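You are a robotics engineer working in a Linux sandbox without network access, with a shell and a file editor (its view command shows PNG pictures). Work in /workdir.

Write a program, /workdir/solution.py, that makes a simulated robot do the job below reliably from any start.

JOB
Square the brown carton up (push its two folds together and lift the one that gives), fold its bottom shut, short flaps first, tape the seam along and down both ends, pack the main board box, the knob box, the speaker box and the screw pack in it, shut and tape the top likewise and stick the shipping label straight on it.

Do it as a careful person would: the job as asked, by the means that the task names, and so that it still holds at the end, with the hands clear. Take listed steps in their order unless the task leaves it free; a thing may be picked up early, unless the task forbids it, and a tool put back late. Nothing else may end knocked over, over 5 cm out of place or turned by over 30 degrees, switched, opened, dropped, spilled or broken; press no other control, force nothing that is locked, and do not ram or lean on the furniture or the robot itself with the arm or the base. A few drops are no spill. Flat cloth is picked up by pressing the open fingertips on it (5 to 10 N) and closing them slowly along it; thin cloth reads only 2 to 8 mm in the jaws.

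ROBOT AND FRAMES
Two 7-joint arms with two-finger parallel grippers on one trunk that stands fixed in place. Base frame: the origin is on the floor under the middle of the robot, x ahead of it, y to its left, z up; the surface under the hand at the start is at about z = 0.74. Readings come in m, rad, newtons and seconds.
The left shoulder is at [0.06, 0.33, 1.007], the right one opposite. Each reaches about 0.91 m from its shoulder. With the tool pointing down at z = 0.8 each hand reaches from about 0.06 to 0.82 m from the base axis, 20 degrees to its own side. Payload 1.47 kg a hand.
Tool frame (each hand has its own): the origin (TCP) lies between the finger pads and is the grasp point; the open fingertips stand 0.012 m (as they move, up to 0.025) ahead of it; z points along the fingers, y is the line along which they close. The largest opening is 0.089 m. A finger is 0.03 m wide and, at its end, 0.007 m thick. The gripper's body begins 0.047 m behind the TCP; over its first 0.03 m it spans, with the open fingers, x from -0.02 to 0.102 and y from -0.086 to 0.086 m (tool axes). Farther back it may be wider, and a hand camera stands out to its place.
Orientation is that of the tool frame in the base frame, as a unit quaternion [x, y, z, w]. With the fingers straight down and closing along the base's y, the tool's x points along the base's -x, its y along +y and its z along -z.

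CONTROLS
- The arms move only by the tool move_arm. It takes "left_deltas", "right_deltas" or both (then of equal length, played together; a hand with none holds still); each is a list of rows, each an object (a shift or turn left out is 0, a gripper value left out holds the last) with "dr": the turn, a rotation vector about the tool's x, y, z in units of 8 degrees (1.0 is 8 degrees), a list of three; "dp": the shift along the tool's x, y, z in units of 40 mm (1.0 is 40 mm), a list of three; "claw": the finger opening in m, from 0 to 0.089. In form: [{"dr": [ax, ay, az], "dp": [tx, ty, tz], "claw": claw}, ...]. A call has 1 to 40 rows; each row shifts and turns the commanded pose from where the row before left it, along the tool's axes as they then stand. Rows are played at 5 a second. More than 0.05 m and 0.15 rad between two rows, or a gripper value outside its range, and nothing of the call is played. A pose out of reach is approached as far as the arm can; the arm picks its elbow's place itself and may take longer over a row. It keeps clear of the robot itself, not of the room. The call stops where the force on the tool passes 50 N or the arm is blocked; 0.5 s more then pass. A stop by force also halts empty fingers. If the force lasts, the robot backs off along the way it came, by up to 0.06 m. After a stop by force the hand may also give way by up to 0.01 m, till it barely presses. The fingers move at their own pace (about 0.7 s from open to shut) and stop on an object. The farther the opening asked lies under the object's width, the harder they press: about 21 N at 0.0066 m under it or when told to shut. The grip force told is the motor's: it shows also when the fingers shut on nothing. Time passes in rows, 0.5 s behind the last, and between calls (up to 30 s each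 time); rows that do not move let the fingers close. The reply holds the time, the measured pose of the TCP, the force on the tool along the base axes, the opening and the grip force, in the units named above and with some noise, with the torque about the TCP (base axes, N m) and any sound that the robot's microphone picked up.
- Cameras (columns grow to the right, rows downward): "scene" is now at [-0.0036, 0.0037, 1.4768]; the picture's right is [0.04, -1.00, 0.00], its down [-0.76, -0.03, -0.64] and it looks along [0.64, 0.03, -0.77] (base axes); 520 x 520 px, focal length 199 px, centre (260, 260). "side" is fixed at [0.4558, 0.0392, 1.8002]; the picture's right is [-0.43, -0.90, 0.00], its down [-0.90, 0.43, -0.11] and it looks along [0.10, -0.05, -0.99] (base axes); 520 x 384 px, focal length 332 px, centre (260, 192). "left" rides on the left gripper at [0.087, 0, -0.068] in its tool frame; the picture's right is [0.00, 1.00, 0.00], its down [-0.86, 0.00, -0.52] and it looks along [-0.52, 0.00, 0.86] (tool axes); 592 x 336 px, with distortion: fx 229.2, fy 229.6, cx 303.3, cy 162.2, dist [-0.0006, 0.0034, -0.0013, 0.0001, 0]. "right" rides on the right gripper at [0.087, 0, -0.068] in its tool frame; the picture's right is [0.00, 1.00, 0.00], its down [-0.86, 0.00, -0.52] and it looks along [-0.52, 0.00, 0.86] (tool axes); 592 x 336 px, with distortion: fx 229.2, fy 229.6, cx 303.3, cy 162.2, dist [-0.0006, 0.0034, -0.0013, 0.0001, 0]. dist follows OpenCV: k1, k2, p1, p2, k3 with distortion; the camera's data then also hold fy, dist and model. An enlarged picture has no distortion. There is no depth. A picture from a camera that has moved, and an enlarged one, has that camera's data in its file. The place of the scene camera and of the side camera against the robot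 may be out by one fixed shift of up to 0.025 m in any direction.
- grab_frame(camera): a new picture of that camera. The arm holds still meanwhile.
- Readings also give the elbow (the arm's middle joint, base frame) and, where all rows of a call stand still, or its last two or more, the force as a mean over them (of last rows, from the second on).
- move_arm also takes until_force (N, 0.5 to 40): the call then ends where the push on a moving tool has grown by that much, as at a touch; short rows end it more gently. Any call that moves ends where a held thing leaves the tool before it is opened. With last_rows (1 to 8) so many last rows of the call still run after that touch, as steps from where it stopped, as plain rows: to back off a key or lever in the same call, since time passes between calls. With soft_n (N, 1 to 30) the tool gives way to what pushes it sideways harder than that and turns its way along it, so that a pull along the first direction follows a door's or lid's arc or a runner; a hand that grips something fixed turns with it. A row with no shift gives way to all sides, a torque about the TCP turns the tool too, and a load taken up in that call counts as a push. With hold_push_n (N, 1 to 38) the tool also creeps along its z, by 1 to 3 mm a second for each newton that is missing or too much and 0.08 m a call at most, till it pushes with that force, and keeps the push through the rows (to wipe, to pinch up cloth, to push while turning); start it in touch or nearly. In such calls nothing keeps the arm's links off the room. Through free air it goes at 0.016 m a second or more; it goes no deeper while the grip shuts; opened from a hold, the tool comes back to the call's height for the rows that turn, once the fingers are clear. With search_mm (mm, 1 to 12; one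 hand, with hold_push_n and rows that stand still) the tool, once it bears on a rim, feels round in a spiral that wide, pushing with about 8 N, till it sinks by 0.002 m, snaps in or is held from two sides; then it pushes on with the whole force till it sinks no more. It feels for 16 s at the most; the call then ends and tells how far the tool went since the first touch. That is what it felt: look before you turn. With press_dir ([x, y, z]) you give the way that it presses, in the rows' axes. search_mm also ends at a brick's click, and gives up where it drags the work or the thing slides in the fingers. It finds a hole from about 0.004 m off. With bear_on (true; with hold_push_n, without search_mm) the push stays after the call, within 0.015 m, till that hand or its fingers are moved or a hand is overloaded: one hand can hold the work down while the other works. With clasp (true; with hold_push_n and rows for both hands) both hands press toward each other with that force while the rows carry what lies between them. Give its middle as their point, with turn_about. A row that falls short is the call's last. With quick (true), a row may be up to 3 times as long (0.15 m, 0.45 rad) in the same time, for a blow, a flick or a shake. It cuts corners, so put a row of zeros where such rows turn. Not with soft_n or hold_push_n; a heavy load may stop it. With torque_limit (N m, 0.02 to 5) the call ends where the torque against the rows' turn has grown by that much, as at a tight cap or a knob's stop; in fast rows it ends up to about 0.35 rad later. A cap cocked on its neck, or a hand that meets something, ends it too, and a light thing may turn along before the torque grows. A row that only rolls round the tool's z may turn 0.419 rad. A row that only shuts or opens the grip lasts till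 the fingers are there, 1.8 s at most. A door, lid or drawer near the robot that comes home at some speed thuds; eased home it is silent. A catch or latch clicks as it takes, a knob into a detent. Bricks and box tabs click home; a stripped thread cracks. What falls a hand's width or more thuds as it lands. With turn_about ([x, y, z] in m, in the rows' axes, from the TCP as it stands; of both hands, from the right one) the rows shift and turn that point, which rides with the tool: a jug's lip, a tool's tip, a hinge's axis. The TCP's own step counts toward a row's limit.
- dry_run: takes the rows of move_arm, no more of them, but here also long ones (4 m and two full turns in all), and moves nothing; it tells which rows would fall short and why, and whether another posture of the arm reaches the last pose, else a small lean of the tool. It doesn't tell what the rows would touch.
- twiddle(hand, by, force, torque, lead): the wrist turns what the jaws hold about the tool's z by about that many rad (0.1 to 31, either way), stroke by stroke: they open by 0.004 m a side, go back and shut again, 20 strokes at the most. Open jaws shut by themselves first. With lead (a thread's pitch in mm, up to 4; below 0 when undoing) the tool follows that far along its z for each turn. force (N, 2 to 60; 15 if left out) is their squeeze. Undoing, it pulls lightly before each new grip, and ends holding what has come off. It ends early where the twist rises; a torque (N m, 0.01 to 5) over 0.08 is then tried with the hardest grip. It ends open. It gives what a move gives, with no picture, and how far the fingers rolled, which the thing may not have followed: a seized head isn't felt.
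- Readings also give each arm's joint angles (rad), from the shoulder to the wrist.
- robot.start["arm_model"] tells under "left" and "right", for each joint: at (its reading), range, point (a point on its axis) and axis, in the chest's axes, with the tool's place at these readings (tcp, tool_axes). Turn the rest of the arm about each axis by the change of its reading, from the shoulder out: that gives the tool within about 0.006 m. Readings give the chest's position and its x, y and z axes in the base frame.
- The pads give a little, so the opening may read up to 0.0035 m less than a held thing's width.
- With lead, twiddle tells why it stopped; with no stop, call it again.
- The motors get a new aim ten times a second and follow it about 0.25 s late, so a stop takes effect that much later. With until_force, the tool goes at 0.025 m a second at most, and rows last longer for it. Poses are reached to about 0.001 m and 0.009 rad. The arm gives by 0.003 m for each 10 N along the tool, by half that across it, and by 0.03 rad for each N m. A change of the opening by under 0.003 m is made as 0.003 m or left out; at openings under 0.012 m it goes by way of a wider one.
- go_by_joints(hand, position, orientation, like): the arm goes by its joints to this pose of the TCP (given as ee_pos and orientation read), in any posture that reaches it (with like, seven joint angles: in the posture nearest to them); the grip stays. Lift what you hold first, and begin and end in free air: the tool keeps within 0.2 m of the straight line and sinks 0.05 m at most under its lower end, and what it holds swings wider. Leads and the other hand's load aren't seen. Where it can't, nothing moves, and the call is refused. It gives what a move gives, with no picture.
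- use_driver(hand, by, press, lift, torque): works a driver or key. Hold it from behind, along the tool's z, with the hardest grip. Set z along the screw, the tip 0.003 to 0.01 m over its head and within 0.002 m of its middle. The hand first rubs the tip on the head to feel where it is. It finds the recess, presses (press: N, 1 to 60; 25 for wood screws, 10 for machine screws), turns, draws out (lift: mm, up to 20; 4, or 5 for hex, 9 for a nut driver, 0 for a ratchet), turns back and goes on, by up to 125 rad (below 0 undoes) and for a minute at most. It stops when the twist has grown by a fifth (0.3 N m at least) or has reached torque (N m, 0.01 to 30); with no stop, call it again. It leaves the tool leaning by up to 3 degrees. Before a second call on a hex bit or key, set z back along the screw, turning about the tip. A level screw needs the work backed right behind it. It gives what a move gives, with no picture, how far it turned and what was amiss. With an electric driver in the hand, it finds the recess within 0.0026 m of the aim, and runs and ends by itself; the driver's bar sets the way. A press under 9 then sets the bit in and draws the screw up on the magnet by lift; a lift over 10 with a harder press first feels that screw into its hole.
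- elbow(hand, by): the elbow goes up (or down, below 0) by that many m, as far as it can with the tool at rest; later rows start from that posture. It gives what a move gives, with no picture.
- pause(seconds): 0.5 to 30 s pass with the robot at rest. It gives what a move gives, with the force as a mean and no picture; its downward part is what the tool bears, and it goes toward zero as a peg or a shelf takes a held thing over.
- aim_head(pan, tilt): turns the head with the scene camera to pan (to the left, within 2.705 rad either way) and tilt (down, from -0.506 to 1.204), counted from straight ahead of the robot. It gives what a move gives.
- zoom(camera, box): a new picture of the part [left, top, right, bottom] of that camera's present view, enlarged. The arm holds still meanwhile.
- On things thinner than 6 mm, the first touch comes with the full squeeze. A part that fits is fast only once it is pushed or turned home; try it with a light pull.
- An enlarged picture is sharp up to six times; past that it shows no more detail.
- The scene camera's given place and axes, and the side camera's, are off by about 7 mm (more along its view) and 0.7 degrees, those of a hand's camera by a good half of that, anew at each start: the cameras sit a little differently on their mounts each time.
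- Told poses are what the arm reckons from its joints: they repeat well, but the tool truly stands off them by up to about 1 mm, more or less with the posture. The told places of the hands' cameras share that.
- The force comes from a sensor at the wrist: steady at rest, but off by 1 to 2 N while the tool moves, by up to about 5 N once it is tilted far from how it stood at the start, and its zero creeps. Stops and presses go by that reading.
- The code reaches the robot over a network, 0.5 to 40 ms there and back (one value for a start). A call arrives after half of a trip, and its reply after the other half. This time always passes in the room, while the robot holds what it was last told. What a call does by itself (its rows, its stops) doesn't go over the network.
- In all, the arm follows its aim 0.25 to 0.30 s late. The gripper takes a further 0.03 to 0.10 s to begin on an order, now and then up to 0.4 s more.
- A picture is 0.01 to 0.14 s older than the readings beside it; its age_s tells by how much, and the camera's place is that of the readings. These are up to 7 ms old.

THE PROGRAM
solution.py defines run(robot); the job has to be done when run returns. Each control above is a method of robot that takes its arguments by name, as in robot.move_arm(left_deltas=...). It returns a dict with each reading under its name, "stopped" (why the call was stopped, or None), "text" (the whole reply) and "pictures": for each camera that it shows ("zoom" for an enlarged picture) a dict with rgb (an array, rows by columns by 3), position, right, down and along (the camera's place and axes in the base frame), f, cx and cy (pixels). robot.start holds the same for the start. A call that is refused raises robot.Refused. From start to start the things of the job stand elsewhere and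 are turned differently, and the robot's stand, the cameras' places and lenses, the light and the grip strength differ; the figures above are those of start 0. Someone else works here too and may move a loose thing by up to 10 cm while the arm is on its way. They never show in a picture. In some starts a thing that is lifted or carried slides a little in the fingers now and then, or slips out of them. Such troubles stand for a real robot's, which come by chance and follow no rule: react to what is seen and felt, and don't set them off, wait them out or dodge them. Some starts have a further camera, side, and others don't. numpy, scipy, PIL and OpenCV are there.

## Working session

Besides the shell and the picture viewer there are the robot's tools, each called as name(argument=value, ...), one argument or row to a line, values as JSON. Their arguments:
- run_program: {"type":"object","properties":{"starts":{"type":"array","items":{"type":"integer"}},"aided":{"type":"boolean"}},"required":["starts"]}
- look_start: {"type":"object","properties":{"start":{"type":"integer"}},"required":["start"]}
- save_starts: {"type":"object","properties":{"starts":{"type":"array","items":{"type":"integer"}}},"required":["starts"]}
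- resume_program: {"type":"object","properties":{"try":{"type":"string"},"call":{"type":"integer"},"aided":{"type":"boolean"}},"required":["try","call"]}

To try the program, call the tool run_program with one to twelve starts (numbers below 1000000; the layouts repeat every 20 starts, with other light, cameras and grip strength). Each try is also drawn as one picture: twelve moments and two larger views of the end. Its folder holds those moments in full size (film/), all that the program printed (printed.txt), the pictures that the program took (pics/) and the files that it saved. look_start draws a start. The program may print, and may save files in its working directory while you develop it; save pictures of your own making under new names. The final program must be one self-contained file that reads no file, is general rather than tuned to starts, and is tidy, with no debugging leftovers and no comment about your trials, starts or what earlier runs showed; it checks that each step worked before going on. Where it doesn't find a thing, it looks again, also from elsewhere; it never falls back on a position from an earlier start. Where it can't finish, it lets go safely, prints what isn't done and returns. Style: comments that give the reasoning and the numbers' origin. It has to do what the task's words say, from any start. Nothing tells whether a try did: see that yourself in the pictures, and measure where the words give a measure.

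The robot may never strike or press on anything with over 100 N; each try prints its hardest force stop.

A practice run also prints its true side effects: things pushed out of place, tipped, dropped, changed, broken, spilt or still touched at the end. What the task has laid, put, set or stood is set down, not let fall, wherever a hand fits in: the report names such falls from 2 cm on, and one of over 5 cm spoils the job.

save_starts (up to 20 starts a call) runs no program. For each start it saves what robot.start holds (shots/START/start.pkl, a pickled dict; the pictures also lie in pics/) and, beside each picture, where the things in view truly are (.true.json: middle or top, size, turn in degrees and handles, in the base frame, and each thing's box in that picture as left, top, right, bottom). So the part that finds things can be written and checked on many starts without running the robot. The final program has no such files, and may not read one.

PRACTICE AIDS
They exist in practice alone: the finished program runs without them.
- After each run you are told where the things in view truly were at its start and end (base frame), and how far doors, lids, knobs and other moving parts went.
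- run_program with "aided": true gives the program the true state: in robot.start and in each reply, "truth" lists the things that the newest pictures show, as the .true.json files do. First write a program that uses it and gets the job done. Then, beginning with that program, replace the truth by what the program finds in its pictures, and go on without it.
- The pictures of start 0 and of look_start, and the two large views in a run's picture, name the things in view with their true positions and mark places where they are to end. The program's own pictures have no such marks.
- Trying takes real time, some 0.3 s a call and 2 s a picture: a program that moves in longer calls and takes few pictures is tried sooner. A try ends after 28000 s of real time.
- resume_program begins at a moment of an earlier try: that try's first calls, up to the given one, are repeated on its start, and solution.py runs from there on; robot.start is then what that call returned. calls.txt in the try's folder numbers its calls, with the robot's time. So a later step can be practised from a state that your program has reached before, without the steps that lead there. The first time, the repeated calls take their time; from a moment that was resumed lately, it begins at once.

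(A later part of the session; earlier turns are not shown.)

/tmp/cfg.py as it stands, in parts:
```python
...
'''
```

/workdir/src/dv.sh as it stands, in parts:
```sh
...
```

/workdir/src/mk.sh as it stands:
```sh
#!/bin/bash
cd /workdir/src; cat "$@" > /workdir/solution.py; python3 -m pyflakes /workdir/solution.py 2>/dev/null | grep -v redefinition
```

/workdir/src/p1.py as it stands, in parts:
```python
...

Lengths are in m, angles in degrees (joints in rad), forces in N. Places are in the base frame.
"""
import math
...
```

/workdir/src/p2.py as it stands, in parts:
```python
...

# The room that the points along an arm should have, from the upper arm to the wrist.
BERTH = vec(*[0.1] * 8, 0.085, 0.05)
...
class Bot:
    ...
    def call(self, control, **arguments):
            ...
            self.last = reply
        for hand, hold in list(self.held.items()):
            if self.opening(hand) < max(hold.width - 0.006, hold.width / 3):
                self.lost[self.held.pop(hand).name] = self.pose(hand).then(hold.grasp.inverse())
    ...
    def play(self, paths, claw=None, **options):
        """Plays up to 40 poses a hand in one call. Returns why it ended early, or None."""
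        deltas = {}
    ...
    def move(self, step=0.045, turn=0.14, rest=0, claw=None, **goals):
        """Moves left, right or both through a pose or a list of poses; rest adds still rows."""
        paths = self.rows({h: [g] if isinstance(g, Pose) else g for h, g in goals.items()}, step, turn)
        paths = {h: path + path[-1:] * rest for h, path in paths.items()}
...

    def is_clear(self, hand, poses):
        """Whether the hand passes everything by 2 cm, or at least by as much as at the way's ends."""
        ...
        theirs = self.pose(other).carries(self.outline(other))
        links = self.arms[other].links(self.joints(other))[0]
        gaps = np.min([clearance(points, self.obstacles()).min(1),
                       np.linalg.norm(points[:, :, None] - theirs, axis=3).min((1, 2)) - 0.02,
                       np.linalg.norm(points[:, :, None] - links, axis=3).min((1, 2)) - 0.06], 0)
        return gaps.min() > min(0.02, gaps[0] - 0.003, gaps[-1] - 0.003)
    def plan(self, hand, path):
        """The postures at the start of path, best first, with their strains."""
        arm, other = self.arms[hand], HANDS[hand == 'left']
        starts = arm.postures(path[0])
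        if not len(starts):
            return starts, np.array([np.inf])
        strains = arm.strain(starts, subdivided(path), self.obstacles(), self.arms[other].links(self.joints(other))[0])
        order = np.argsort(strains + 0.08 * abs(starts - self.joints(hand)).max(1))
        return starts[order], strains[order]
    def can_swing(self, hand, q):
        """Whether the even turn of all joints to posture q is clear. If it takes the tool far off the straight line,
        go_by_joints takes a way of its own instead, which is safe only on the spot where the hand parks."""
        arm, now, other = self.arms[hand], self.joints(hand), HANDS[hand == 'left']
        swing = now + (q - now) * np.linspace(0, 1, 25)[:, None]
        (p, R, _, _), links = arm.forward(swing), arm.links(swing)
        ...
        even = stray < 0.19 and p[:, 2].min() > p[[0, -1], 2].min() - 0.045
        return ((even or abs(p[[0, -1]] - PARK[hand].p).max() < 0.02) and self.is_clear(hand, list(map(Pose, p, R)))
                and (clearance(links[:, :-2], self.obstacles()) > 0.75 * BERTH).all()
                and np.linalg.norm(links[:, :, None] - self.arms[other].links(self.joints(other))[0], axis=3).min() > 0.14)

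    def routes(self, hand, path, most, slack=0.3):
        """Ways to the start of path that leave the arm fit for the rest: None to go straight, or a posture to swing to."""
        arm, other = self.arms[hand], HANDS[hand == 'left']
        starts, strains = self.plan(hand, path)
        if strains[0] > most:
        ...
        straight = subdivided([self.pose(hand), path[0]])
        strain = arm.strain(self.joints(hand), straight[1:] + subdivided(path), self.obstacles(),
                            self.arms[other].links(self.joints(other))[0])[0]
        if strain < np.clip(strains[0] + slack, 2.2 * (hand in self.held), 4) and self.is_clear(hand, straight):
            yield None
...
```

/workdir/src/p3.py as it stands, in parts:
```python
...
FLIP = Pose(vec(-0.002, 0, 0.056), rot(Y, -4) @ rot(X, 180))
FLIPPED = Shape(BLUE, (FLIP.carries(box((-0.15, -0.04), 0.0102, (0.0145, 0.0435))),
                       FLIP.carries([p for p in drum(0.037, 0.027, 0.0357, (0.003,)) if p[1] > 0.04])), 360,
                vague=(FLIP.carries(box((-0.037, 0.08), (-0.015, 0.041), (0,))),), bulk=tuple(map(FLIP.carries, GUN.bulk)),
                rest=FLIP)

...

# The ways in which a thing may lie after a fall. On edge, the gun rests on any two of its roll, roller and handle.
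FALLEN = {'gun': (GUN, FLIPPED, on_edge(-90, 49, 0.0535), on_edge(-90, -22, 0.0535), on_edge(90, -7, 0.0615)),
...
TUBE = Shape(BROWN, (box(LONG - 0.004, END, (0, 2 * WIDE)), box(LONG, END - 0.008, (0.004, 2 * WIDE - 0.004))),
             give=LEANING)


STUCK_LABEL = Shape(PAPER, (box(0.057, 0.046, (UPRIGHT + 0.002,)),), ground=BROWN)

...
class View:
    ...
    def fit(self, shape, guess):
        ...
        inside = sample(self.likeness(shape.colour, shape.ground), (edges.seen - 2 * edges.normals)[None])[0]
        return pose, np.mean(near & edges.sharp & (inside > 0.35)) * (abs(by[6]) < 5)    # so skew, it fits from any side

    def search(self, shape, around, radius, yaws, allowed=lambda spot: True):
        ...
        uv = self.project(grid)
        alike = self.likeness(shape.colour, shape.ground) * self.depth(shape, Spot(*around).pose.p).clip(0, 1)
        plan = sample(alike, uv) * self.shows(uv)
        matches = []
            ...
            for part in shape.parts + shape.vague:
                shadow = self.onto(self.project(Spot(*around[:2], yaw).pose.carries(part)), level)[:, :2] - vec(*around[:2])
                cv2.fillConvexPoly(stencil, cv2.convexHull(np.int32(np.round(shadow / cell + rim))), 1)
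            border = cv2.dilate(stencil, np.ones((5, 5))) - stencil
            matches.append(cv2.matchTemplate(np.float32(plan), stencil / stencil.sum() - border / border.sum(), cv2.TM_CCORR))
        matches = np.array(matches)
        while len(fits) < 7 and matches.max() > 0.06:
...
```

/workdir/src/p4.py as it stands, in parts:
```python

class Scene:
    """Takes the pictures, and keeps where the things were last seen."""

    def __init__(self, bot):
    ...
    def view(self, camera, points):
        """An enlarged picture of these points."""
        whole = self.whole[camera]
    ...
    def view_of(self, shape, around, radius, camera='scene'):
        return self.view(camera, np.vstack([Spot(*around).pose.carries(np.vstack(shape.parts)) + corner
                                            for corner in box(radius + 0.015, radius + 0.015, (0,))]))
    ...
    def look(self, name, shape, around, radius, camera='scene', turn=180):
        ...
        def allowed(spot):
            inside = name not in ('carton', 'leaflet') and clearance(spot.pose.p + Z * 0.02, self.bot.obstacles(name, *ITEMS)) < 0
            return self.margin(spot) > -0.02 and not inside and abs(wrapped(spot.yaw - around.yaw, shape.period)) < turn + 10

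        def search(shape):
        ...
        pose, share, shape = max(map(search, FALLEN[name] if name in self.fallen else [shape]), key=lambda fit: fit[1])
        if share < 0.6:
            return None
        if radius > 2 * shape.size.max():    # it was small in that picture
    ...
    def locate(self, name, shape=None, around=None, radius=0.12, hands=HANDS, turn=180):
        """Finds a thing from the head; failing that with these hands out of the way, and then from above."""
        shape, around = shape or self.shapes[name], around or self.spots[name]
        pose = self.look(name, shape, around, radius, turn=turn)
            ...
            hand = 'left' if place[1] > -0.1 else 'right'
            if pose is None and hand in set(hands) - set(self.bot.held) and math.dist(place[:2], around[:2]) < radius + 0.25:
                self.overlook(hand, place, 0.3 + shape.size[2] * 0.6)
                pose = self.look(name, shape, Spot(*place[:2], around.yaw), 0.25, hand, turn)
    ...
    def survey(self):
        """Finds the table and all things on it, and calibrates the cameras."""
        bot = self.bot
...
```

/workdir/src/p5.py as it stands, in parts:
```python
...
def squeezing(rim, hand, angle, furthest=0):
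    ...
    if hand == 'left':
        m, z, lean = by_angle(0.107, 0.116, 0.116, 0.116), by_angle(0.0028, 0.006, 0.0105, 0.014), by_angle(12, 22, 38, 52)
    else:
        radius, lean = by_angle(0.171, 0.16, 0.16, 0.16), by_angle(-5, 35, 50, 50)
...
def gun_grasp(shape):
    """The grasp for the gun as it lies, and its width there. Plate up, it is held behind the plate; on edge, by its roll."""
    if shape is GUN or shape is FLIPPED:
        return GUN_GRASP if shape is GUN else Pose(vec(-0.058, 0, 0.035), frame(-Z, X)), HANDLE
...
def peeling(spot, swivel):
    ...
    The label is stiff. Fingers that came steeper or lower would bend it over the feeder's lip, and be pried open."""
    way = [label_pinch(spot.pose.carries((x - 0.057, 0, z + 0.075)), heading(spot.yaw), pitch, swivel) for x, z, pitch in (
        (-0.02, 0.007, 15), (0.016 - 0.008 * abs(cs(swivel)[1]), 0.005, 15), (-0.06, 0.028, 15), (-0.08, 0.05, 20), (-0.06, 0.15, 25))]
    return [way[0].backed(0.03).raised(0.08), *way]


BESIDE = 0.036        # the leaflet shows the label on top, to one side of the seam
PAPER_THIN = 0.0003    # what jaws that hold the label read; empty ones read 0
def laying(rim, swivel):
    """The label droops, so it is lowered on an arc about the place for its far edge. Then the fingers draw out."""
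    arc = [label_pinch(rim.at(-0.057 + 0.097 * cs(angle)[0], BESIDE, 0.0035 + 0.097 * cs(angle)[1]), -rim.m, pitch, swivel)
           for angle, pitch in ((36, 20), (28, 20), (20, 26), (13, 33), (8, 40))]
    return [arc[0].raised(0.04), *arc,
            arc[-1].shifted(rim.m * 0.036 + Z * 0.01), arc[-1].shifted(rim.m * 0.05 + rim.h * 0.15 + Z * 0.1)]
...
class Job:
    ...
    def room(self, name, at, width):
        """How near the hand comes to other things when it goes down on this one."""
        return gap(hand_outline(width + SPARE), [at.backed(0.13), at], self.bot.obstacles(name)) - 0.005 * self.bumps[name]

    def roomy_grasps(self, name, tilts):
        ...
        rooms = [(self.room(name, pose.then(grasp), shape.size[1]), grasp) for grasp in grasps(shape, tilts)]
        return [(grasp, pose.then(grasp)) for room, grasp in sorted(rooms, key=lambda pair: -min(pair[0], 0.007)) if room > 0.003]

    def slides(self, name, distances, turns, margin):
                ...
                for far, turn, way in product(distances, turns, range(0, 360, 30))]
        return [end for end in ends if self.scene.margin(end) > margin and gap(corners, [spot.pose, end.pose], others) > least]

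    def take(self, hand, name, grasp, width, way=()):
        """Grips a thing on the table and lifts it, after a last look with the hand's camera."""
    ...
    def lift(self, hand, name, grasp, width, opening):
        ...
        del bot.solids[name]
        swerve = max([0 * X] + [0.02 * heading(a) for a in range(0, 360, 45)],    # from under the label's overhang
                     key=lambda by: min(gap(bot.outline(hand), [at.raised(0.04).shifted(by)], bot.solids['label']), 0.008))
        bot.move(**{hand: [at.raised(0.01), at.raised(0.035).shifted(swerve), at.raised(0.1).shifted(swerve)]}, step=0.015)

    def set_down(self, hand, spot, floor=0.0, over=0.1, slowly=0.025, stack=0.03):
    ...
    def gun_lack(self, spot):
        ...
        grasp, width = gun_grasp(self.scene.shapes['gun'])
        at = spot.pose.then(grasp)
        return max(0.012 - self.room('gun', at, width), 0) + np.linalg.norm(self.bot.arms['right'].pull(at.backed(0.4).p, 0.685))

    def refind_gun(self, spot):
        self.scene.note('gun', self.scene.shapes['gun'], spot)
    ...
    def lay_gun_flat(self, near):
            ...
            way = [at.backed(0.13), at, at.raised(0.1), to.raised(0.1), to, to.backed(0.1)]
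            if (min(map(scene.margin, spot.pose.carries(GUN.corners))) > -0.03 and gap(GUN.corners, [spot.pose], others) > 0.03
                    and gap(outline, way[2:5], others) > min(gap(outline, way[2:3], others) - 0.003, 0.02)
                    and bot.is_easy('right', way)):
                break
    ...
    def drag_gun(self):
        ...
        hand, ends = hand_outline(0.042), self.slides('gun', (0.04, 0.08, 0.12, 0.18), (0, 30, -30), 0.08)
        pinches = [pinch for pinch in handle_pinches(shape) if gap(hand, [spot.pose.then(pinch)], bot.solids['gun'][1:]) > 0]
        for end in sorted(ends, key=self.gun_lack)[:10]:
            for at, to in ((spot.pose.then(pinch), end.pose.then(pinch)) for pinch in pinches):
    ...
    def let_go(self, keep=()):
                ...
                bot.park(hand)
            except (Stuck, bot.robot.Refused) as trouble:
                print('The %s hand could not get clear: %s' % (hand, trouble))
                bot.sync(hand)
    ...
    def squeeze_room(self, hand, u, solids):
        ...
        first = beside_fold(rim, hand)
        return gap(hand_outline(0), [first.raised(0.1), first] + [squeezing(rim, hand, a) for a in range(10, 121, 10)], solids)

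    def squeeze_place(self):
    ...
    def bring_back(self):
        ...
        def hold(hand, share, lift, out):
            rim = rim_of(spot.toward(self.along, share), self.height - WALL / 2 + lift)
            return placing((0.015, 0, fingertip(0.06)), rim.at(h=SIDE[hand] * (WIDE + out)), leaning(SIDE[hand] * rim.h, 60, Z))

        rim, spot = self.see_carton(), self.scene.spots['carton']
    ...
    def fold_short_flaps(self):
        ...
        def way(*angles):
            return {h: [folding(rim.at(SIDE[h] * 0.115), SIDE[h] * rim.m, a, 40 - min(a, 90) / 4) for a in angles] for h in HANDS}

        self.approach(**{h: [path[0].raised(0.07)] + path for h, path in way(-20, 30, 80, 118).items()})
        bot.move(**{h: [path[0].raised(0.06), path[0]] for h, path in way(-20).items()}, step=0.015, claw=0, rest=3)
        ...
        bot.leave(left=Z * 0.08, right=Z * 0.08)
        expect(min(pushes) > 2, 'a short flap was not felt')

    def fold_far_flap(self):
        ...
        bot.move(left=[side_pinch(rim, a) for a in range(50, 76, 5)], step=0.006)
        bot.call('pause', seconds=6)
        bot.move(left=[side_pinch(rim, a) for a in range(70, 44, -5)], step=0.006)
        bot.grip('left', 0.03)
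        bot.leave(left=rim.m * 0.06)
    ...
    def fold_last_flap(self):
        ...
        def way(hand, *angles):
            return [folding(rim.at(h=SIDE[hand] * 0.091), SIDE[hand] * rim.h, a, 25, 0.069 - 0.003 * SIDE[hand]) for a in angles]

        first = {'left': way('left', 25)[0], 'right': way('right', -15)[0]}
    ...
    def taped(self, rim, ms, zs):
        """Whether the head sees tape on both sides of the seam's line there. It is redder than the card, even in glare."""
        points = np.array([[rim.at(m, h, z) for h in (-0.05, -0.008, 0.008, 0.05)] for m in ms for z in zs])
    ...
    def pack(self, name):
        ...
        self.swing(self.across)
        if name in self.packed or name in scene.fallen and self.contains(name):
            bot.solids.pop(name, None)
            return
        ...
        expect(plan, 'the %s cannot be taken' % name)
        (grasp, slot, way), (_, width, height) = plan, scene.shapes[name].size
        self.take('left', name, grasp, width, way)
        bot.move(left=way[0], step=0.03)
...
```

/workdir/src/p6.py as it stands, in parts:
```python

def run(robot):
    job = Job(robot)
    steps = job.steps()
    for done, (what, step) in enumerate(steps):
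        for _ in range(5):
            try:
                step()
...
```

```bash
cd /workdir/runs; python3 - <<'E'
import glob, re, numpy as np, collections
S = collections.defaultdict(list)
for f in sorted(glob.glob('06[15]_*/log.txt')):
    for l in open(f):
        w = l.split()
        if not w: continue
        n = [float(x) for x in re.findall(r'-?\d+\.?\d*(?:e-?\d+)?', re.sub(r'float64', '', l))]
        if w[0] == 'sunk': S['sunk ' + w[1]].append(n[0])
        elif w[0] == 'bite': S['bite'].append(n[0]); S['after'].append(n[1]); S['after-bite'].append(n[1] - n[0])
        elif w[0] == 'lean': S['lean'].append(n[0])
        elif w[0] == 'squeeze': S['sq out'].append(n[0]); S['sq f'].append(n[1])
        elif w[0] == 'pushes': S['pushes'] += n
        elif w[0] == 'pin': S['pin'].append(n[2])
        elif w[0] in ('left', 'seam'): S[w[0]].append(n[0])
        elif w[0] == 'right': S['right'].append(n[0])
        elif w[0] == 'taped': S['taped%d' % len(n)].append(min(n))
        elif w[0] == 'label': S['label x'].append(n[0]); S['label y'].append(n[1]); S['label yaw'].append(n[5]); S['label share'].append(n[6])
        elif w[0] == 'calibrate': S['cal'].append(n[-1])
        elif w[0] == 'look':
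            m = re.search(r'look \d+ (.*?) (scene|left|right) (NONE|\[.*?\]) (\d\.\d\d)', l)
            if m: S['look %s %s' % (m[1], m[2])].append(float(m[4]))
for k, v in S.items():
    v = np.array(v); print('%-28s n=%d' % (k, len(v)), np.round(np.percentile(v, [0, 2, 10, 50, 90, 98, 100]), 4))
E
grep -h TROUBLE 06[15]_*/log.txt | sed 's/TROUBLE call [0-9]* //' | cut -c1-140 | sort | uniq -c | sort -rn
```

```text
look carton scene            n=815 [0.29 0.65 0.85 0.97 1.   1.   1.  ]
look leaflet scene           n=48 [0.81  0.857 0.917 0.97  1.    1.    1.   ]
cal                          n=24 [0.0001 0.0001 0.0001 0.0002 0.0003 0.0003 0.0004]
look label scene             n=82 [0.38   0.6578 0.81   0.995  1.     1.     1.    ]
look gun scene               n=177 [0.     0.3052 0.96   0.97   0.98   0.98   0.98  ]
look main board box scene    n=120 [0.45 1.   1.   1.   1.   1.   1.  ]
look knob box scene          n=122 [0.96 1.   1.   1.   1.   1.   1.  ]
look speaker box scene       n=194 [0.53 0.87 0.91 1.   1.   1.   1.  ]
look screw pack scene        n=188 [0.84 0.92 0.97 1.   1.   1.   1.  ]
look main board box left     n=38 [0.47  0.47  0.945 1.    1.    1.    1.   ]
sunk left                    n=24 [-0.0006 -0.0004 -0.0002 -0.      0.0005  0.0007  0.0008]
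sunk right                   n=24 [-0.0019 -0.0019 -0.0019 -0.0012 -0.0009 -0.0008 -0.0007]
bite                         n=24 [13.7637 14.3113 15.0194 16.2292 20.563  22.4362 22.6759]
after                        n=24 [13.4085 13.5227 13.8537 15.6046 20.4728 22.2316 22.6203]
after-bite                   n=24 [-1.9927 -1.8549 -1.6648 -0.9597  0.2339  0.5967  0.7085]
lean                         n=24 [3.6895 3.6933 3.7986 3.9301 4.1094 4.1829 4.2376]
sq out                       n=47 [-0.011 -0.011 -0.007 -0.007 -0.005 -0.005 -0.005]
sq f                         n=47 [-0.04    0.1268  7.6369  8.4109  9.8295 10.469  10.785 ]
look carton right            n=8 [0.35   0.3668 0.434  0.58   0.65   0.65   0.65  ]
pushes                       n=84 [2.883  3.0762 3.3481 3.8177 4.5346 5.404  5.6569]
pin                          n=42 [2.56   2.6092 2.691  2.955  3.159  3.4378 3.61  ]
left                         n=42 [-0.0014 -0.0012 -0.0011 -0.0007 -0.0005 -0.0003 -0.0002]
right                        n=42 [-0.0015 -0.0014 -0.0011 -0.0006 -0.0004  0.0002  0.0005]
seam                         n=51 [-0.006  -0.0058 -0.0055 -0.0046 -0.0036 -0.0029 -0.0016]
look gun right               n=74 [0.47 0.48 0.48 0.85 0.93 0.94 0.94]
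taped12                      n=40 [0.46   0.4834 0.5    0.545  0.561  0.5744 0.59  ]
taped3                       n=40 [0.35   0.35   0.407  0.65   0.721  0.7544 0.77  ]
taped2                       n=21 [0.23  0.242 0.26  0.62  0.7   0.728 0.74 ]
look knob box left           n=30 [0.     0.4234 0.923  1.     1.     1.     1.    ]
look speaker box left        n=30 [0.    0.    0.607 1.    1.    1.    1.   ]
look screw pack left         n=27 [0.     0.3172 0.676  0.82   0.882  0.9048 0.91  ]
look label left              n=23 [0.96   0.9688 0.98   0.98   0.988  0.99   0.99  ]
label x                      n=21 [-5.6  -4.92 -3.5  -0.8   0.3   1.5   1.7 ]
label y                      n=21 [-1.8  -1.6  -0.8   0.    1.9   2.74  3.1 ]
label yaw                    n=21 [-0.7  -0.66 -0.4   0.    0.7   1.26  1.5 ]
label share                  n=21 [0. 0. 0. 1. 1. 1. 1.]
look screw pack right        n=3 [0.85   0.8504 0.852  0.86   0.884  0.8888 0.89  ]
      6 the label has been moved run/peel_label/expect
      6 the label does not lie straight on the carton run/rub_label/expect
      4 the gun has slid in the fingers run/tape/pin_and_roll/run_gun/expect
      3 the speaker box is not where it was run/<lambda>/pack/take/expect
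      3 the hands do not meet the carton run/tip_up/carry/expect
      3 the fingers met something at the knob box run/<lambda>/pack/take/lift/expect
      2 the gun slipped out of the fingers run/tape/run_gun/reach/transit/move/play/call/call
      2 the gun came down on something run/<lambda>/put_gun/move_gun/set_down
      2 the carton has been moved run/fold_short_flaps/swing/approach/expect
      1 the speaker box slipped out of the fingers run/<lambda>/pack/move/play/call/call
      1 the screw pack is not where it was run/<lambda>/pack/take/expect
      1 the roller does not bear on the carton as it should run/tape/run_gun/bear/expect
      1 the right hand finds no clear way run/make_room/move_aside/shift/set_down/reach
      1 the right hand does not reach that far run/tape/put_gun/move_gun/set_down/reach/expect
      1 the main board box slipped out of the fingers run/<lambda>/pack/move/play/call/call
      1 the main board box is not where it was run/<lambda>/pack/take/expect
      1 the left hand finds no clear way run/lay_label/approach/park/reach
      1 the knob box is not where it was run/<lambda>/pack/take/expect
      1 the gun slipped out of the fingers run/tape/run_gun/move/play/call/call
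      1 the gun slipped out of the fingers run/tape/pin_and_roll/run_gun/reach/transit/move/play/call/call
      1 the gun slipped out of the fingers run/<lambda>/put_gun/move_gun/set_down/move/play/call/call
      1 the gun does not lie in the fingers as it should run/tape/pin_and_roll/run_gun/gun_has_slid/expect
      1 the fingers met something at the knob box run/<lambda>/pack/take/lift
      1 the carton did not follow the hand run/fold_short_flaps/swing/expect
      1 a move ended early: right hand out of reach, approached as far as the arm can: row 11 (row 11: the arm would meet the robot's body; short by
```

```bash
cd /workdir/src; python3 - <<'E'
import ed, re
# ---- p1
ed.sub('p1.py', '''Lengths are in m, angles in degrees (joints in rad), forces in N. Places are in the base frame.
"""''', '''The things are found by fitting their outlines to the pictures, after the cameras have been calibrated on the flat
carton. The arms' postures are planned on their kinematic model. What is finer than the cameras see is done by feel.

Lengths are in m, angles in degrees (joints in rad), forces in N. Places are in the base frame. The robot's numbers are
from its description. Sizes and colours are the things' own, and the hands' poses at a thing follow from those sizes.
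"""''')
# ---- p2
ed.sub('p2.py', '''        """Plays up to 40 poses a hand in one call. Returns why it ended early, or None."""''',
'''        """Plays up to 40 poses a hand in one call, as rows in units of 40 mm and 8 degrees.
        Returns why it ended early, or None."""''',
'''        """Moves left, right or both through a pose or a list of poses; rest adds still rows."""''',
'''        """Moves left, right or both through a pose or a list of poses; rest adds still rows.
        A row takes 0.2 s, so step sets the speed. The defaults are just under what a row may do."""''',
'''# The room that the points along an arm should have, from the upper arm to the wrist.''',
'''# The room that the points along an arm should have, from the upper arm to the wrist: the links' radius and a margin.''',
'''        """Whether the even turn of all joints to posture q is clear. If it takes the tool far off the straight line,
        go_by_joints takes a way of its own instead, which is safe only on the spot where the hand parks."""''',
'''        """Whether the even turn of all joints to posture q is clear. If it takes the tool 0.2 m off the straight line
        or 0.05 m under it, go_by_joints takes a way of its own, which is safe only on the spot where the hand parks."""''',
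'''        return ((even or abs(p[[0, -1]] - PARK[hand].p).max() < 0.02) and self.is_clear(hand, list(map(Pose, p, R)))
                and (clearance(links[:, :-2], self.obstacles()) > 0.75 * BERTH).all()
                and np.linalg.norm(links[:, :, None] - self.arms[other].links(self.joints(other))[0], axis=3).min() > 0.14)
''', '''        return ((even or abs(p[[0, -1]] - PARK[hand].p).max() < 0.02) and self.is_clear(hand, list(map(Pose, p, R)))
                and (clearance(links[:, :-2], self.obstacles()) > 0.75 * BERTH).all()
                and np.linalg.norm(links[:, :, None] - self.other_arm(hand), axis=3).min() > 0.14)
''',
'''        arm, now, other = self.arms[hand], self.joints(hand), HANDS[hand == 'left']
''', '''        arm, now = self.arms[hand], self.joints(hand)
''',
'''        """Ways to the start of path that leave the arm fit for the rest: None to go straight, or a posture to swing to."""
        arm, other = self.arms[hand], HANDS[hand == 'left']
''', '''        """Ways to the start of path that leave the arm fit for the rest: None for straight, or a posture to swing to."""
''',
'''        strain = arm.strain(self.joints(hand), straight[1:] + subdivided(path), self.obstacles(),
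                            self.arms[other].links(self.joints(other))[0])[0]
''', '''        strain = self.strain(hand, self.joints(hand), straight[1:] + subdivided(path))[0]
''',
'''        arm, other = self.arms[hand], HANDS[hand == 'left']
        starts = arm.postures(path[0])
''', '''        starts = self.arms[hand].postures(path[0])
''',
'''        strains = arm.strain(starts, subdivided(path), self.obstacles(), self.arms[other].links(self.joints(other))[0])
''', '''        strains = self.strain(hand, starts, subdivided(path))
''',
'''        links = self.arms[other].links(self.joints(other))[0]
        gaps''', '''        gaps''',
'''np.linalg.norm(points[:, :, None] - links, axis=3).min((1, 2)) - 0.06], 0)''',
'''np.linalg.norm(points[:, :, None] - self.other_arm(hand), axis=3).min((1, 2)) - 0.06], 0)''',
'''    def is_clear(self, hand, poses):''', '''    def other_arm(self, hand):
        other = HANDS[hand == 'left']
        return self.arms[other].links(self.joints(other))[0]

    def strain(self, hand, postures, path):
        return self.arms[hand].strain(postures, path, self.obstacles(), self.other_arm(hand))

    def is_clear(self, hand, poses):''',
'''        for hand, hold in list(self.held.items()):
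''', '''        for hand, hold in list(self.held.items()):    # the pads give 3.5 mm, so jaws that are far narrower are empty
''')
# ---- p3
ed.sub('p3.py', '''# The ways in which''', '''# The ways in which''',
'''FLIPPED = Shape(BLUE, (FLIP.carries(box((-0.15, -0.04), 0.0102, (0.0145, 0.0435))),
                       FLIP.carries([p for p in drum(0.037, 0.027, 0.0357, (0.003,)) if p[1] > 0.04])), 360,
                vague=(FLIP.carries(box((-0.037, 0.08), (-0.015, 0.041), (0,))),), bulk=tuple(map(FLIP.carries, GUN.bulk)),
                rest=FLIP)''', '''FLIPPED = Shape(BLUE, (FLIP.carries(box((-0.15, -0.04), 0.0102, (0.0145, 0.0435))),
                       FLIP.carries([p for p in drum(0.037, 0.027, 0.0357, (0.003,)) if p[1] > 0.04])), 360,
                vague=(FLIP.carries(box((-0.037, 0.08), (-0.015, 0.041), (0,))),),
                bulk=tuple(map(FLIP.carries, GUN.bulk)), rest=FLIP)''',
'''                shadow = self.onto(self.project(Spot(*around[:2], yaw).pose.carries(part)), level)[:, :2] - vec(*around[:2])
                cv2.fillConvexPoly(stencil, cv2.convexHull(np.int32(np.round(shadow / cell + rim))), 1)
            border = cv2.dilate(stencil, np.ones((5, 5))) - stencil
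            matches.append(cv2.matchTemplate(np.float32(plan), stencil / stencil.sum() - border / border.sum(), cv2.TM_CCORR))
''', '''                shadow = self.onto(self.project(Spot(*around[:2], yaw).pose.carries(part)), level) - around.pose.p
                cv2.fillConvexPoly(stencil, cv2.convexHull(np.int32(np.round(shadow[:, :2] / cell + rim))), 1)
            border = cv2.dilate(stencil, np.ones((5, 5))) - stencil
            matches.append(cv2.matchTemplate(plan, stencil / stencil.sum() - border / border.sum(), cv2.TM_CCORR))
''', '''        plan = sample(alike, uv) * self.shows(uv)''', '''        plan = np.float32(sample(alike, uv) * self.shows(uv))''',
'''self.depth(shape, Spot(*around).pose.p)''', '''self.depth(shape, around.pose.p)''',
'''             give=LEANING)


STUCK_LABEL''', '''             give=LEANING)
STUCK_LABEL''',
'''        return pose, np.mean(near & edges.sharp & (inside > 0.35)) * (abs(by[6]) < 5)    # so skew, it fits from any side''',
'''        plausible = abs(by[6]) < 5    # a box that is allowed to be very skew fits from any side
        return pose, np.mean(near & edges.sharp & (inside > 0.35)) * plausible''')
# ---- p4
ed.sub('p4.py', '''
class Scene:''', '''

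class Scene:''',
'''            inside = name not in ('carton', 'leaflet') and clearance(spot.pose.p + Z * 0.02, self.bot.obstacles(name, *ITEMS)) < 0
            return self.margin(spot) > -0.02 and not inside and abs(wrapped(spot.yaw - around.yaw, shape.period)) < turn + 10
''', '''            others = [] if name in ('carton', 'leaflet') else self.bot.obstacles(name, *ITEMS)
            return (self.margin(spot) > -0.02 and clearance(spot.pose.p + Z * 0.02, others) > 0
                    and abs(wrapped(spot.yaw - around.yaw, shape.period)) < turn + 10)
''',
'''        if share < 0.6:
''', '''        if share < 0.6:    # patches of like colour bear out half of an outline at most
''',
'''            if pose is None and hand in set(hands) - set(self.bot.held) and math.dist(place[:2], around[:2]) < radius + 0.25:
''', '''            if pose is None and hand in hands and hand not in self.bot.held and around.gap(place) < radius + 0.25:
''',
'''        """Finds a thing from the head; failing that with these hands out of the way, and then from above."""''',
'''        """Finds a thing from the head; failing that with these hands out of the way, and then from above.
        The usual radius covers the 10 cm by which someone may have moved it."""''',
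'''        """Finds the table and all things on it, and calibrates the cameras."""''',
'''        """Finds the table and all things on it, and calibrates the cameras. Each search begins in the thing's part of
        the bench (carton ahead, gun to the right, the rest to the left) and widens from there."""''',
'''np.vstack([Spot(*around).pose.carries(np.vstack(shape.parts)) + corner''', '''np.vstack([around.pose.carries(np.vstack(shape.parts)) + corner''',
'''        """An enlarged picture of these points."""''', '''        """An enlarged picture of these points; it is sharp up to six times."""''')
for f in ('p4.py', 'p5.py'):
    s = open(f).read()
    s = re.sub(r"(?m)^( +print\('(?!The ).*)$", r"\1  #DEV", s)
    open(f, 'w').write(s)
# ---- p5
ed.sub('p5.py',
'''        m, z, lean = by_angle(0.107, 0.116, 0.116, 0.116), by_angle(0.0028, 0.006, 0.0105, 0.014), by_angle(12, 22, 38, 52)
''', '''        m, z = by_angle(0.107, 0.116, 0.116, 0.116), by_angle(0.0028, 0.006, 0.0105, 0.014)
        lean = by_angle(12, 22, 38, 52)
''',
'''    """The grasp for the gun as it lies, and its width there. Plate up, it is held behind the plate; on edge, by its roll."""''',
'''    """The grasp for the gun as it lies, and its width there.
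    Plate up, it is held behind the plate; on edge, by its roll."""''',
'''    way = [label_pinch(spot.pose.carries((x - 0.057, 0, z + 0.075)), heading(spot.yaw), pitch, swivel) for x, z, pitch in (
        (-0.02, 0.007, 15), (0.016 - 0.008 * abs(cs(swivel)[1]), 0.005, 15), (-0.06, 0.028, 15), (-0.08, 0.05, 20), (-0.06, 0.15, 25))]
''', '''    depth = 0.016 - 0.008 * abs(cs(swivel)[1])
    stages = (-0.02, 0.007, 15), (depth, 0.005, 15), (-0.06, 0.028, 15), (-0.08, 0.05, 20), (-0.06, 0.15, 25)
    way = [label_pinch(spot.pose.carries((x - 0.057, 0, z + 0.075)), heading(spot.yaw), pitch, swivel)
           for x, z, pitch in stages]
''',
'''BESIDE = 0.036        # the leaflet''', '''BESIDE = 0.036         # the leaflet''',
'''    arc = [label_pinch(rim.at(-0.057 + 0.097 * cs(angle)[0], BESIDE, 0.0035 + 0.097 * cs(angle)[1]), -rim.m, pitch, swivel)
           for angle, pitch in ((36, 20), (28, 20), (20, 26), (13, 33), (8, 40))]
''', '''    edge, free = rim.at(-0.057, BESIDE, 0.0035), 0.097    # the label's length beyond the pinch
    arc = [label_pinch(edge + rot(rim.h, angle) @ rim.m * free, -rim.m, pitch, swivel)
           for angle, pitch in ((36, 20), (28, 20), (20, 26), (13, 33), (8, 40))]
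''',
'''        """How near the hand comes to other things when it goes down on this one."""
        return gap(hand_outline(width + SPARE), [at.backed(0.13), at], self.bot.obstacles(name)) - 0.005 * self.bumps[name]
''', '''        """How near the hand comes to other things when it goes down on this one. Each bump there counts 5 mm less."""
        nearest = gap(hand_outline(width + SPARE), [at.backed(0.13), at], self.bot.obstacles(name))
        return nearest - 0.005 * self.bumps[name]
''',
'''        return [(grasp, pose.then(grasp)) for room, grasp in sorted(rooms, key=lambda pair: -min(pair[0], 0.007)) if room > 0.003]
''', '''        rooms.sort(key=lambda pair: -min(pair[0], 0.007))
        return [(grasp, pose.then(grasp)) for room, grasp in rooms if room > 0.003]
''',
'''        return [end for end in ends if self.scene.margin(end) > margin and gap(corners, [spot.pose, end.pose], others) > least]
''', '''        return [end for end in ends
                if self.scene.margin(end) > margin and gap(corners, [spot.pose, end.pose], others) > least]
''',
'''        swerve = max([0 * X] + [0.02 * heading(a) for a in range(0, 360, 45)],    # from under the label's overhang
                     key=lambda by: min(gap(bot.outline(hand), [at.raised(0.04).shifted(by)], bot.solids['label']), 0.008))
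        bot.move(**{hand: [at.raised(0.01), at.raised(0.035).shifted(swerve), at.raised(0.1).shifted(swerve)]}, step=0.015)
''', '''        ups = [at] + [at.shifted(0.02 * heading(a)) for a in range(0, 360, 45)]    # it may lie under the label's overhang
        up = max(ups, key=lambda up: min(gap(bot.outline(hand), [up.raised(0.04)], bot.solids['label']), 0.008))
        bot.move(**{hand: [at.raised(0.01), up.raised(0.035), up.raised(0.1)]}, step=0.015)
''',
'''        at = spot.pose.then(grasp)
        return max(0.012 - self.room('gun', at, width), 0) + np.linalg.norm(self.bot.arms['right'].pull(at.backed(0.4).p, 0.685))
''', '''        at = spot.pose.then(grasp)
        too_far = self.bot.arms['right'].pull(at.backed(0.4).p, 0.685)    # 0.4 m behind the fingers is the wrist
        return max(0.012 - self.room('gun', at, width), 0) + np.linalg.norm(too_far)
''',
'''            if (min(map(scene.margin, spot.pose.carries(GUN.corners))) > -0.03 and gap(GUN.corners, [spot.pose], others) > 0.03
''', '''            if (min(map(scene.margin, spot.pose.carries(GUN.corners))) > -0.03
                    and gap(GUN.corners, [spot.pose], others) > 0.03
''',
'''        pinches = [pinch for pinch in handle_pinches(shape) if gap(hand, [spot.pose.then(pinch)], bot.solids['gun'][1:]) > 0]
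''', '''        body = bot.solids['gun'][1:]    # all but the handle
        pinches = [pinch for pinch in handle_pinches(shape) if gap(hand, [spot.pose.then(pinch)], body) > 0]
''',
'''        return gap(hand_outline(0), [first.raised(0.1), first] + [squeezing(rim, hand, a) for a in range(10, 121, 10)], solids)
''', '''        way = [first.raised(0.1), first] + [squeezing(rim, hand, angle) for angle in range(10, 121, 10)]
        return gap(hand_outline(0), way, solids)
''',
'''            rim = rim_of(spot.toward(self.along, share), self.height - WALL / 2 + lift)
            return placing((0.015, 0, fingertip(0.06)), rim.at(h=SIDE[hand] * (WIDE + out)), leaning(SIDE[hand] * rim.h, 60, Z))
''', '''            walls = rim_of(spot.toward(self.along, share), self.height - WALL / 2 + lift)
            outward = SIDE[hand] * walls.h
            return placing((0.015, 0, fingertip(0.06)), walls.c + outward * (WIDE + out), leaning(outward, 60, Z))
''',
'''            return {h: [folding(rim.at(SIDE[h] * 0.115), SIDE[h] * rim.m, a, 40 - min(a, 90) / 4) for a in angles] for h in HANDS}
''', '''            return {h: [folding(rim.at(SIDE[h] * 0.115), SIDE[h] * rim.m, a, 40 - min(a, 90) / 4) for a in angles]
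                    for h in HANDS}
''',
'''            return [folding(rim.at(h=SIDE[hand] * 0.091), SIDE[hand] * rim.h, a, 25, 0.069 - 0.003 * SIDE[hand]) for a in angles]
''', '''            out = SIDE[hand] * rim.h
            return [folding(rim.c + 0.091 * out, out, angle, 25, 0.069 - 0.003 * SIDE[hand]) for angle in angles]
''',
'''        """Whether the head sees tape on both sides of the seam's line there. It is redder than the card, even in glare."""''',
'''        """Whether the head sees tape on both sides of the seam's line there. It is redder than card, even in glare."""''',
'''        expect(min(pushes) > 2, 'a short flap was not felt')''',
'''        expect(min(pushes) > 2, 'a short flap was not felt')    # a crease's 0.25 N m comes to nearly 4 N at the fingers''',
'''        bot.call('pause', seconds=6)
        bot.sync('left')
''', '''        expect(bot.pose('right').p[2] - way('right', 90)[0].p[2] < 0.008, 'a long flap does not go down')
        bot.call('pause', seconds=6)
        bot.sync('left')
''',
'''        (grasp, slot, way), (_, width, height) = plan, scene.shapes[name].size
''', '''        (grasp, slot, way), shape, spot = plan, scene.shapes[name], scene.spots[name]
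        _, width, height = shape.size
''',
'''        self.contains(name)
''', '''        if not self.contains(name):    # one item may hide another, so what counts then is that it is not outside
            bot.park('left')
            if scene.look(name, shape, spot, 0.3):
                self.packed.remove(name)
                raise Stuck('the %s is not in the carton' % name)
''')
open('p6.py', 'w').write('''

def run(robot):
    """A step that goes wrong, in whatever way, is begun again with the hands clear."""
    job = Job(robot)
    steps = job.steps()
    for done, (what, step) in enumerate(steps):
        for _ in range(5):
            try:
                step()
                break
            except Exception as trouble:
                print('Trouble trying to %s: %s' % (what, trouble))
                job.let_go(keep=('label',))
        else:
            job.let_go()
            print('Not done: ' + '; '.join(what for what, _ in steps[done:]))
            return
    print('The carton is packed, taped and labelled.')
''')
open('mk.sh', 'w').write('''#!/bin/bash
cd /workdir/src; cat p1.py p2.py p3.py p4.py p5.py p6.py | grep -v '#DEV$' > /workdir/solution.py
python3 -c "import ast;ast.parse(open('/workdir/solution.py').read())"; awk 'length > 122 {print FNR": "length}' /workdir/solution.py; grep -n 'print(' /workdir/solution.py
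''')
import numpy as np
exec(open('p1.py').read())
m = heading(184); h = heading(94); print(rot(h, 30) @ m, cs(30)[0] * m + cs(30)[1] * Z)
E
./mk.sh
```

```text
[-0.86391581 -0.06041088  0.5       ] [-0.86391581 -0.06041088  0.5       ]
1369:                print('The %s hand could not get clear: %s' % (hand, trouble))
1970:                print('Trouble trying to %s: %s' % (what, trouble))
1974:            print('Not done: ' + '; '.join(what for what, _ in steps[done:]))
1976:    print('The carton is packed, taped and labelled.')
```

```bash
cd /workdir/src; python3 - <<'E'
import ed
ed.sub('p5.py', "            except (Stuck, bot.robot.Refused) as trouble:\n                print('The %s hand", "            except Exception as trouble:\n                print('The %s hand")
ed.sub('x2.py', "                except (Stuck, robot.Refused) as trouble:\n", "                except Exception as trouble:\n                    if not isinstance(trouble, (Stuck, robot.Refused)): print(traceback.format_exc())\n")
E
(OMP_NUM_THREADS=1 python3 mock.py 13 > /tmp/ma.txt 2>&1 &  OMP_NUM_THREADS=1 python3 mock.py 15 > /tmp/mb.txt 2>&1; wait); cat /tmp/ma.txt /tmp/mb.txt | cut -c1-200; ./dv.sh 1 3
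```

```text
== layout 13
   aside speaker box 0.003 False [  0.42   0.11 136.  ] -> [  0.42   0.11 136.  ]
   drawn speaker box left [-0.05   0.087  0.   ] 0
   aside speaker box 0.003 True [  0.37   0.19 136.  ] -> [ 0.52  0.26 90.  ]
   The carton is packed, taped and labelled.
   hand-hand 0.020 fold_far_flap:719
   hand-hand 0.016 fold_last_flap:745
   strain right -2.723 tape:757/pin_and_roll:776/run_gun:816
   hand-hand 0.018 tape:757/pin_and_roll:776/run_gun:847/bear:829
   hand left label -0.001 fold_far_flap:721
   sim 1132 s, 533 calls, 21 jumps, 0 spins, cpu 128
== layout 15
   aside main board box 0.003 True [0.3  0.11 1.  ] -> [ 0.42  0.28 90.  ]
   The carton is packed, taped and labelled.
   hand-hand 0.020 fold_far_flap:719
   hand-hand 0.016 fold_last_flap:745
   strain right -2.931 tape:757/pin_and_roll:776/run_gun:816
   hand-hand 0.018 tape:757/pin_and_roll:776/run_gun:847/bear:829
   sim 1131 s, 528 calls, 27 jumps, 0 spins, cpu 123
```

```bash
cd /workdir/src; sed -n 719,722p p5.py; cat > /tmp/t.py <<'E'
import pickle
for f in 'p1 p2 p3 p4 p5'.split(): exec(open(f + '.py').read())
np.set_printoptions(precision=3, suppress=True, linewidth=200)
L = pickle.load(open('layouts.pkl', 'rb'))
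EDGE = [.43, .43, .38, .26, .42, .32, .38, .43, .32, .32, .32, .33, .32, .2, .43, .22, .31, .37, .37, .32]
for n in range(20):
    lab = Spot(*L[n]['shipping label']); sol = LABEL.solids(lab)
    r = []
    for y in (-0.135, -0.15, -0.165):
        rim = rim_of(Spot(max(0.47, EDGE[n] + 0.075), y, 90), UPRIGHT)
        way = [side_pinch(rim, 0).shifted(rim.m * 0.05)] + [side_pinch(rim, a) for a in range(0, 76, 5)] + [side_pinch(rim, 45), side_pinch(rim, 45).shifted(rim.m * 0.06)]
        g = [gap(hand_outline(0.03), [w], sol) for w in way]; k = int(np.argmin(g))
        pts = way[k].carries(hand_outline(0.03)); j = np.min([s.distance(pts) for s in sol], 0).argmin()
        r.append('%.3f k=%d' % (g[k], k) + (' %s %s' % (hand_outline(0.03)[j], pts[j]) if y == -0.135 else ''))
    print(n, np.round(lab, 2), r)
E
python3 /tmp/t.py
```

```text
        bot.move(left=[side_pinch(rim, a) for a in range(5, 46, 5)], step=0.006)
        bot.leave(right=Z * 0.13 - rim.h * 0.03)
        bot.move(left=[side_pinch(rim, a) for a in range(50, 76, 5)], step=0.006)
        bot.call('pause', seconds=6)
0 [ 0.74  0.2  -4.  ] ['0.078 k=0 [ 0.111  0.013 -0.083] [0.609 0.15  0.839]', '0.082 k=0', '0.088 k=0']
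1 [ 0.72  0.14 28.  ] ['0.050 k=0 [ 0.111  0.013 -0.083] [0.609 0.15  0.839]', '0.054 k=0', '0.060 k=0']
2 [0.68 0.14 0.  ] ['0.059 k=0 [ 0.111  0.013 -0.083] [0.574 0.15  0.839]', '0.059 k=0', '0.059 k=0']
3 [  0.62   0.18 -23.  ] ['0.014 k=18 [ 0.111 -0.013 -0.083] [0.55  0.16  0.829]', '0.018 k=18', '0.022 k=18']
4 [0.74 0.14 0.  ] ['0.083 k=0 [ 0.111  0.013 -0.083] [0.599 0.15  0.839]', '0.083 k=0', '0.083 k=0']
5 [0.62 0.13 4.  ] ['0.011 k=16 [ 0.111 -0.013 -0.083] [0.555 0.1   0.825]', '0.011 k=16', '0.013 k=16']
6 [0.68 0.04 0.  ] ['0.060 k=1 [ 0.098  0.013 -0.061] [0.574 0.075 0.842]', '0.059 k=1', '0.059 k=1']
7 [ 0.7   0.09 -2.  ] ['0.042 k=1 [ 0.111  0.013 -0.083] [0.609 0.1   0.839]', '0.041 k=1', '0.041 k=1']
8 [ 0.67  0.2  18.  ] ['0.054 k=0 [ 0.111  0.013 -0.083] [0.574 0.15  0.839]', '0.058 k=0', '0.062 k=0']
9 [  0.64   0.07 -25.  ] ['0.028 k=1 [ 0.098  0.013 -0.061] [0.574 0.075 0.842]', '0.023 k=16', '0.024 k=16']
10 [0.68 0.13 6.  ] ['0.049 k=0 [ 0.111  0.013 -0.083] [0.574 0.15  0.839]', '0.050 k=0', '0.051 k=0']
11 [ 0.59  0.09 31.  ] ['0.010 k=16 [ 0.111 -0.013 -0.083] [0.555 0.1   0.825]', '0.010 k=16', '0.010 k=16']
12 [ 0.62  0.06 -3.  ] ['0.013 k=16 [ 0.111 -0.013 -0.083] [0.555 0.1   0.825]', '0.012 k=16', '0.012 k=16']
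13 [0.5  0.14 2.  ] ['-0.001 k=16 [ 0.036 -0.05  -0.15 ] [0.453 0.129 0.814]', '-0.001 k=16', '-0.001 k=16']
14 [  0.75  -0.01 -20.  ] ['0.089 k=1 [ 0.018  0.062 -0.02 ] [0.658 0.004 0.897]', '0.087 k=1', '0.086 k=1']
15 [ 0.59  0.11 25.  ] ['0.010 k=16 [ 0.111 -0.013 -0.083] [0.555 0.1   0.825]', '0.010 k=16', '0.010 k=16']
16 [  0.69   0.08 -10.  ] ['0.063 k=1 [ 0.098  0.013 -0.061] [0.574 0.075 0.842]', '0.061 k=1', '0.059 k=1']
17 [0.68 0.04 0.  ] ['0.060 k=1 [ 0.098  0.013 -0.061] [0.574 0.075 0.842]', '0.059 k=1', '0.059 k=1']
18 [0.68 0.04 0.  ] ['0.060 k=1 [ 0.098  0.013 -0.061] [0.574 0.075 0.842]', '0.059 k=1', '0.059 k=1']
19 [0.69 0.15 1.  ] ['0.067 k=0 [ 0.111  0.013 -0.083] [0.574 0.15  0.839]', '0.068 k=0', '0.068 k=0']
```

```bash
cd /workdir/src; python3 - <<'E'
import ed
ed.sub('p5.py', '''        bot.move(left=[side_pinch(rim, a) for a in range(50, 76, 5)], step=0.006)
        bot.call('pause', seconds=6)
        bot.move(left=[side_pinch(rim, a) for a in range(70, 44, -5)], step=0.006)
''', '''        most = next((a for a in (75, 70) if gap(hand_outline(0), [side_pinch(rim, a)], bot.solids['label']) > 0.005), 66)
        arc = [side_pinch(rim, a) for a in np.linspace(45, most, 7)]    # the hand's body sinks toward the label feeder
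        bot.move(left=arc[1:], step=0.006)
        bot.call('pause', seconds=6)
        bot.move(left=arc[-2::-1], step=0.006)
''')
E
cat >> /tmp/t.py <<'E'
rim = rim_of(Spot(0.47, -0.135, 90), UPRIGHT)
print([round(gap(hand_outline(0), [side_pinch(rim, a)], LABEL.solids(Spot(*L[13]['shipping label']))), 4) for a in (75, 70, 66)])
E
python3 /tmp/t.py | tail -1; ./dv.sh 30 5; (OMP_NUM_THREADS=1 nice -n 19 python3 mock.py 0 1 2 3 4 5 6 7 8 9 10 11 12 14 16 17 18 19 > /tmp/mc.txt 2>&1 &)
```

```text
[np.float64(-0.0012), np.float64(0.0031), np.float64(0.0085)]
```

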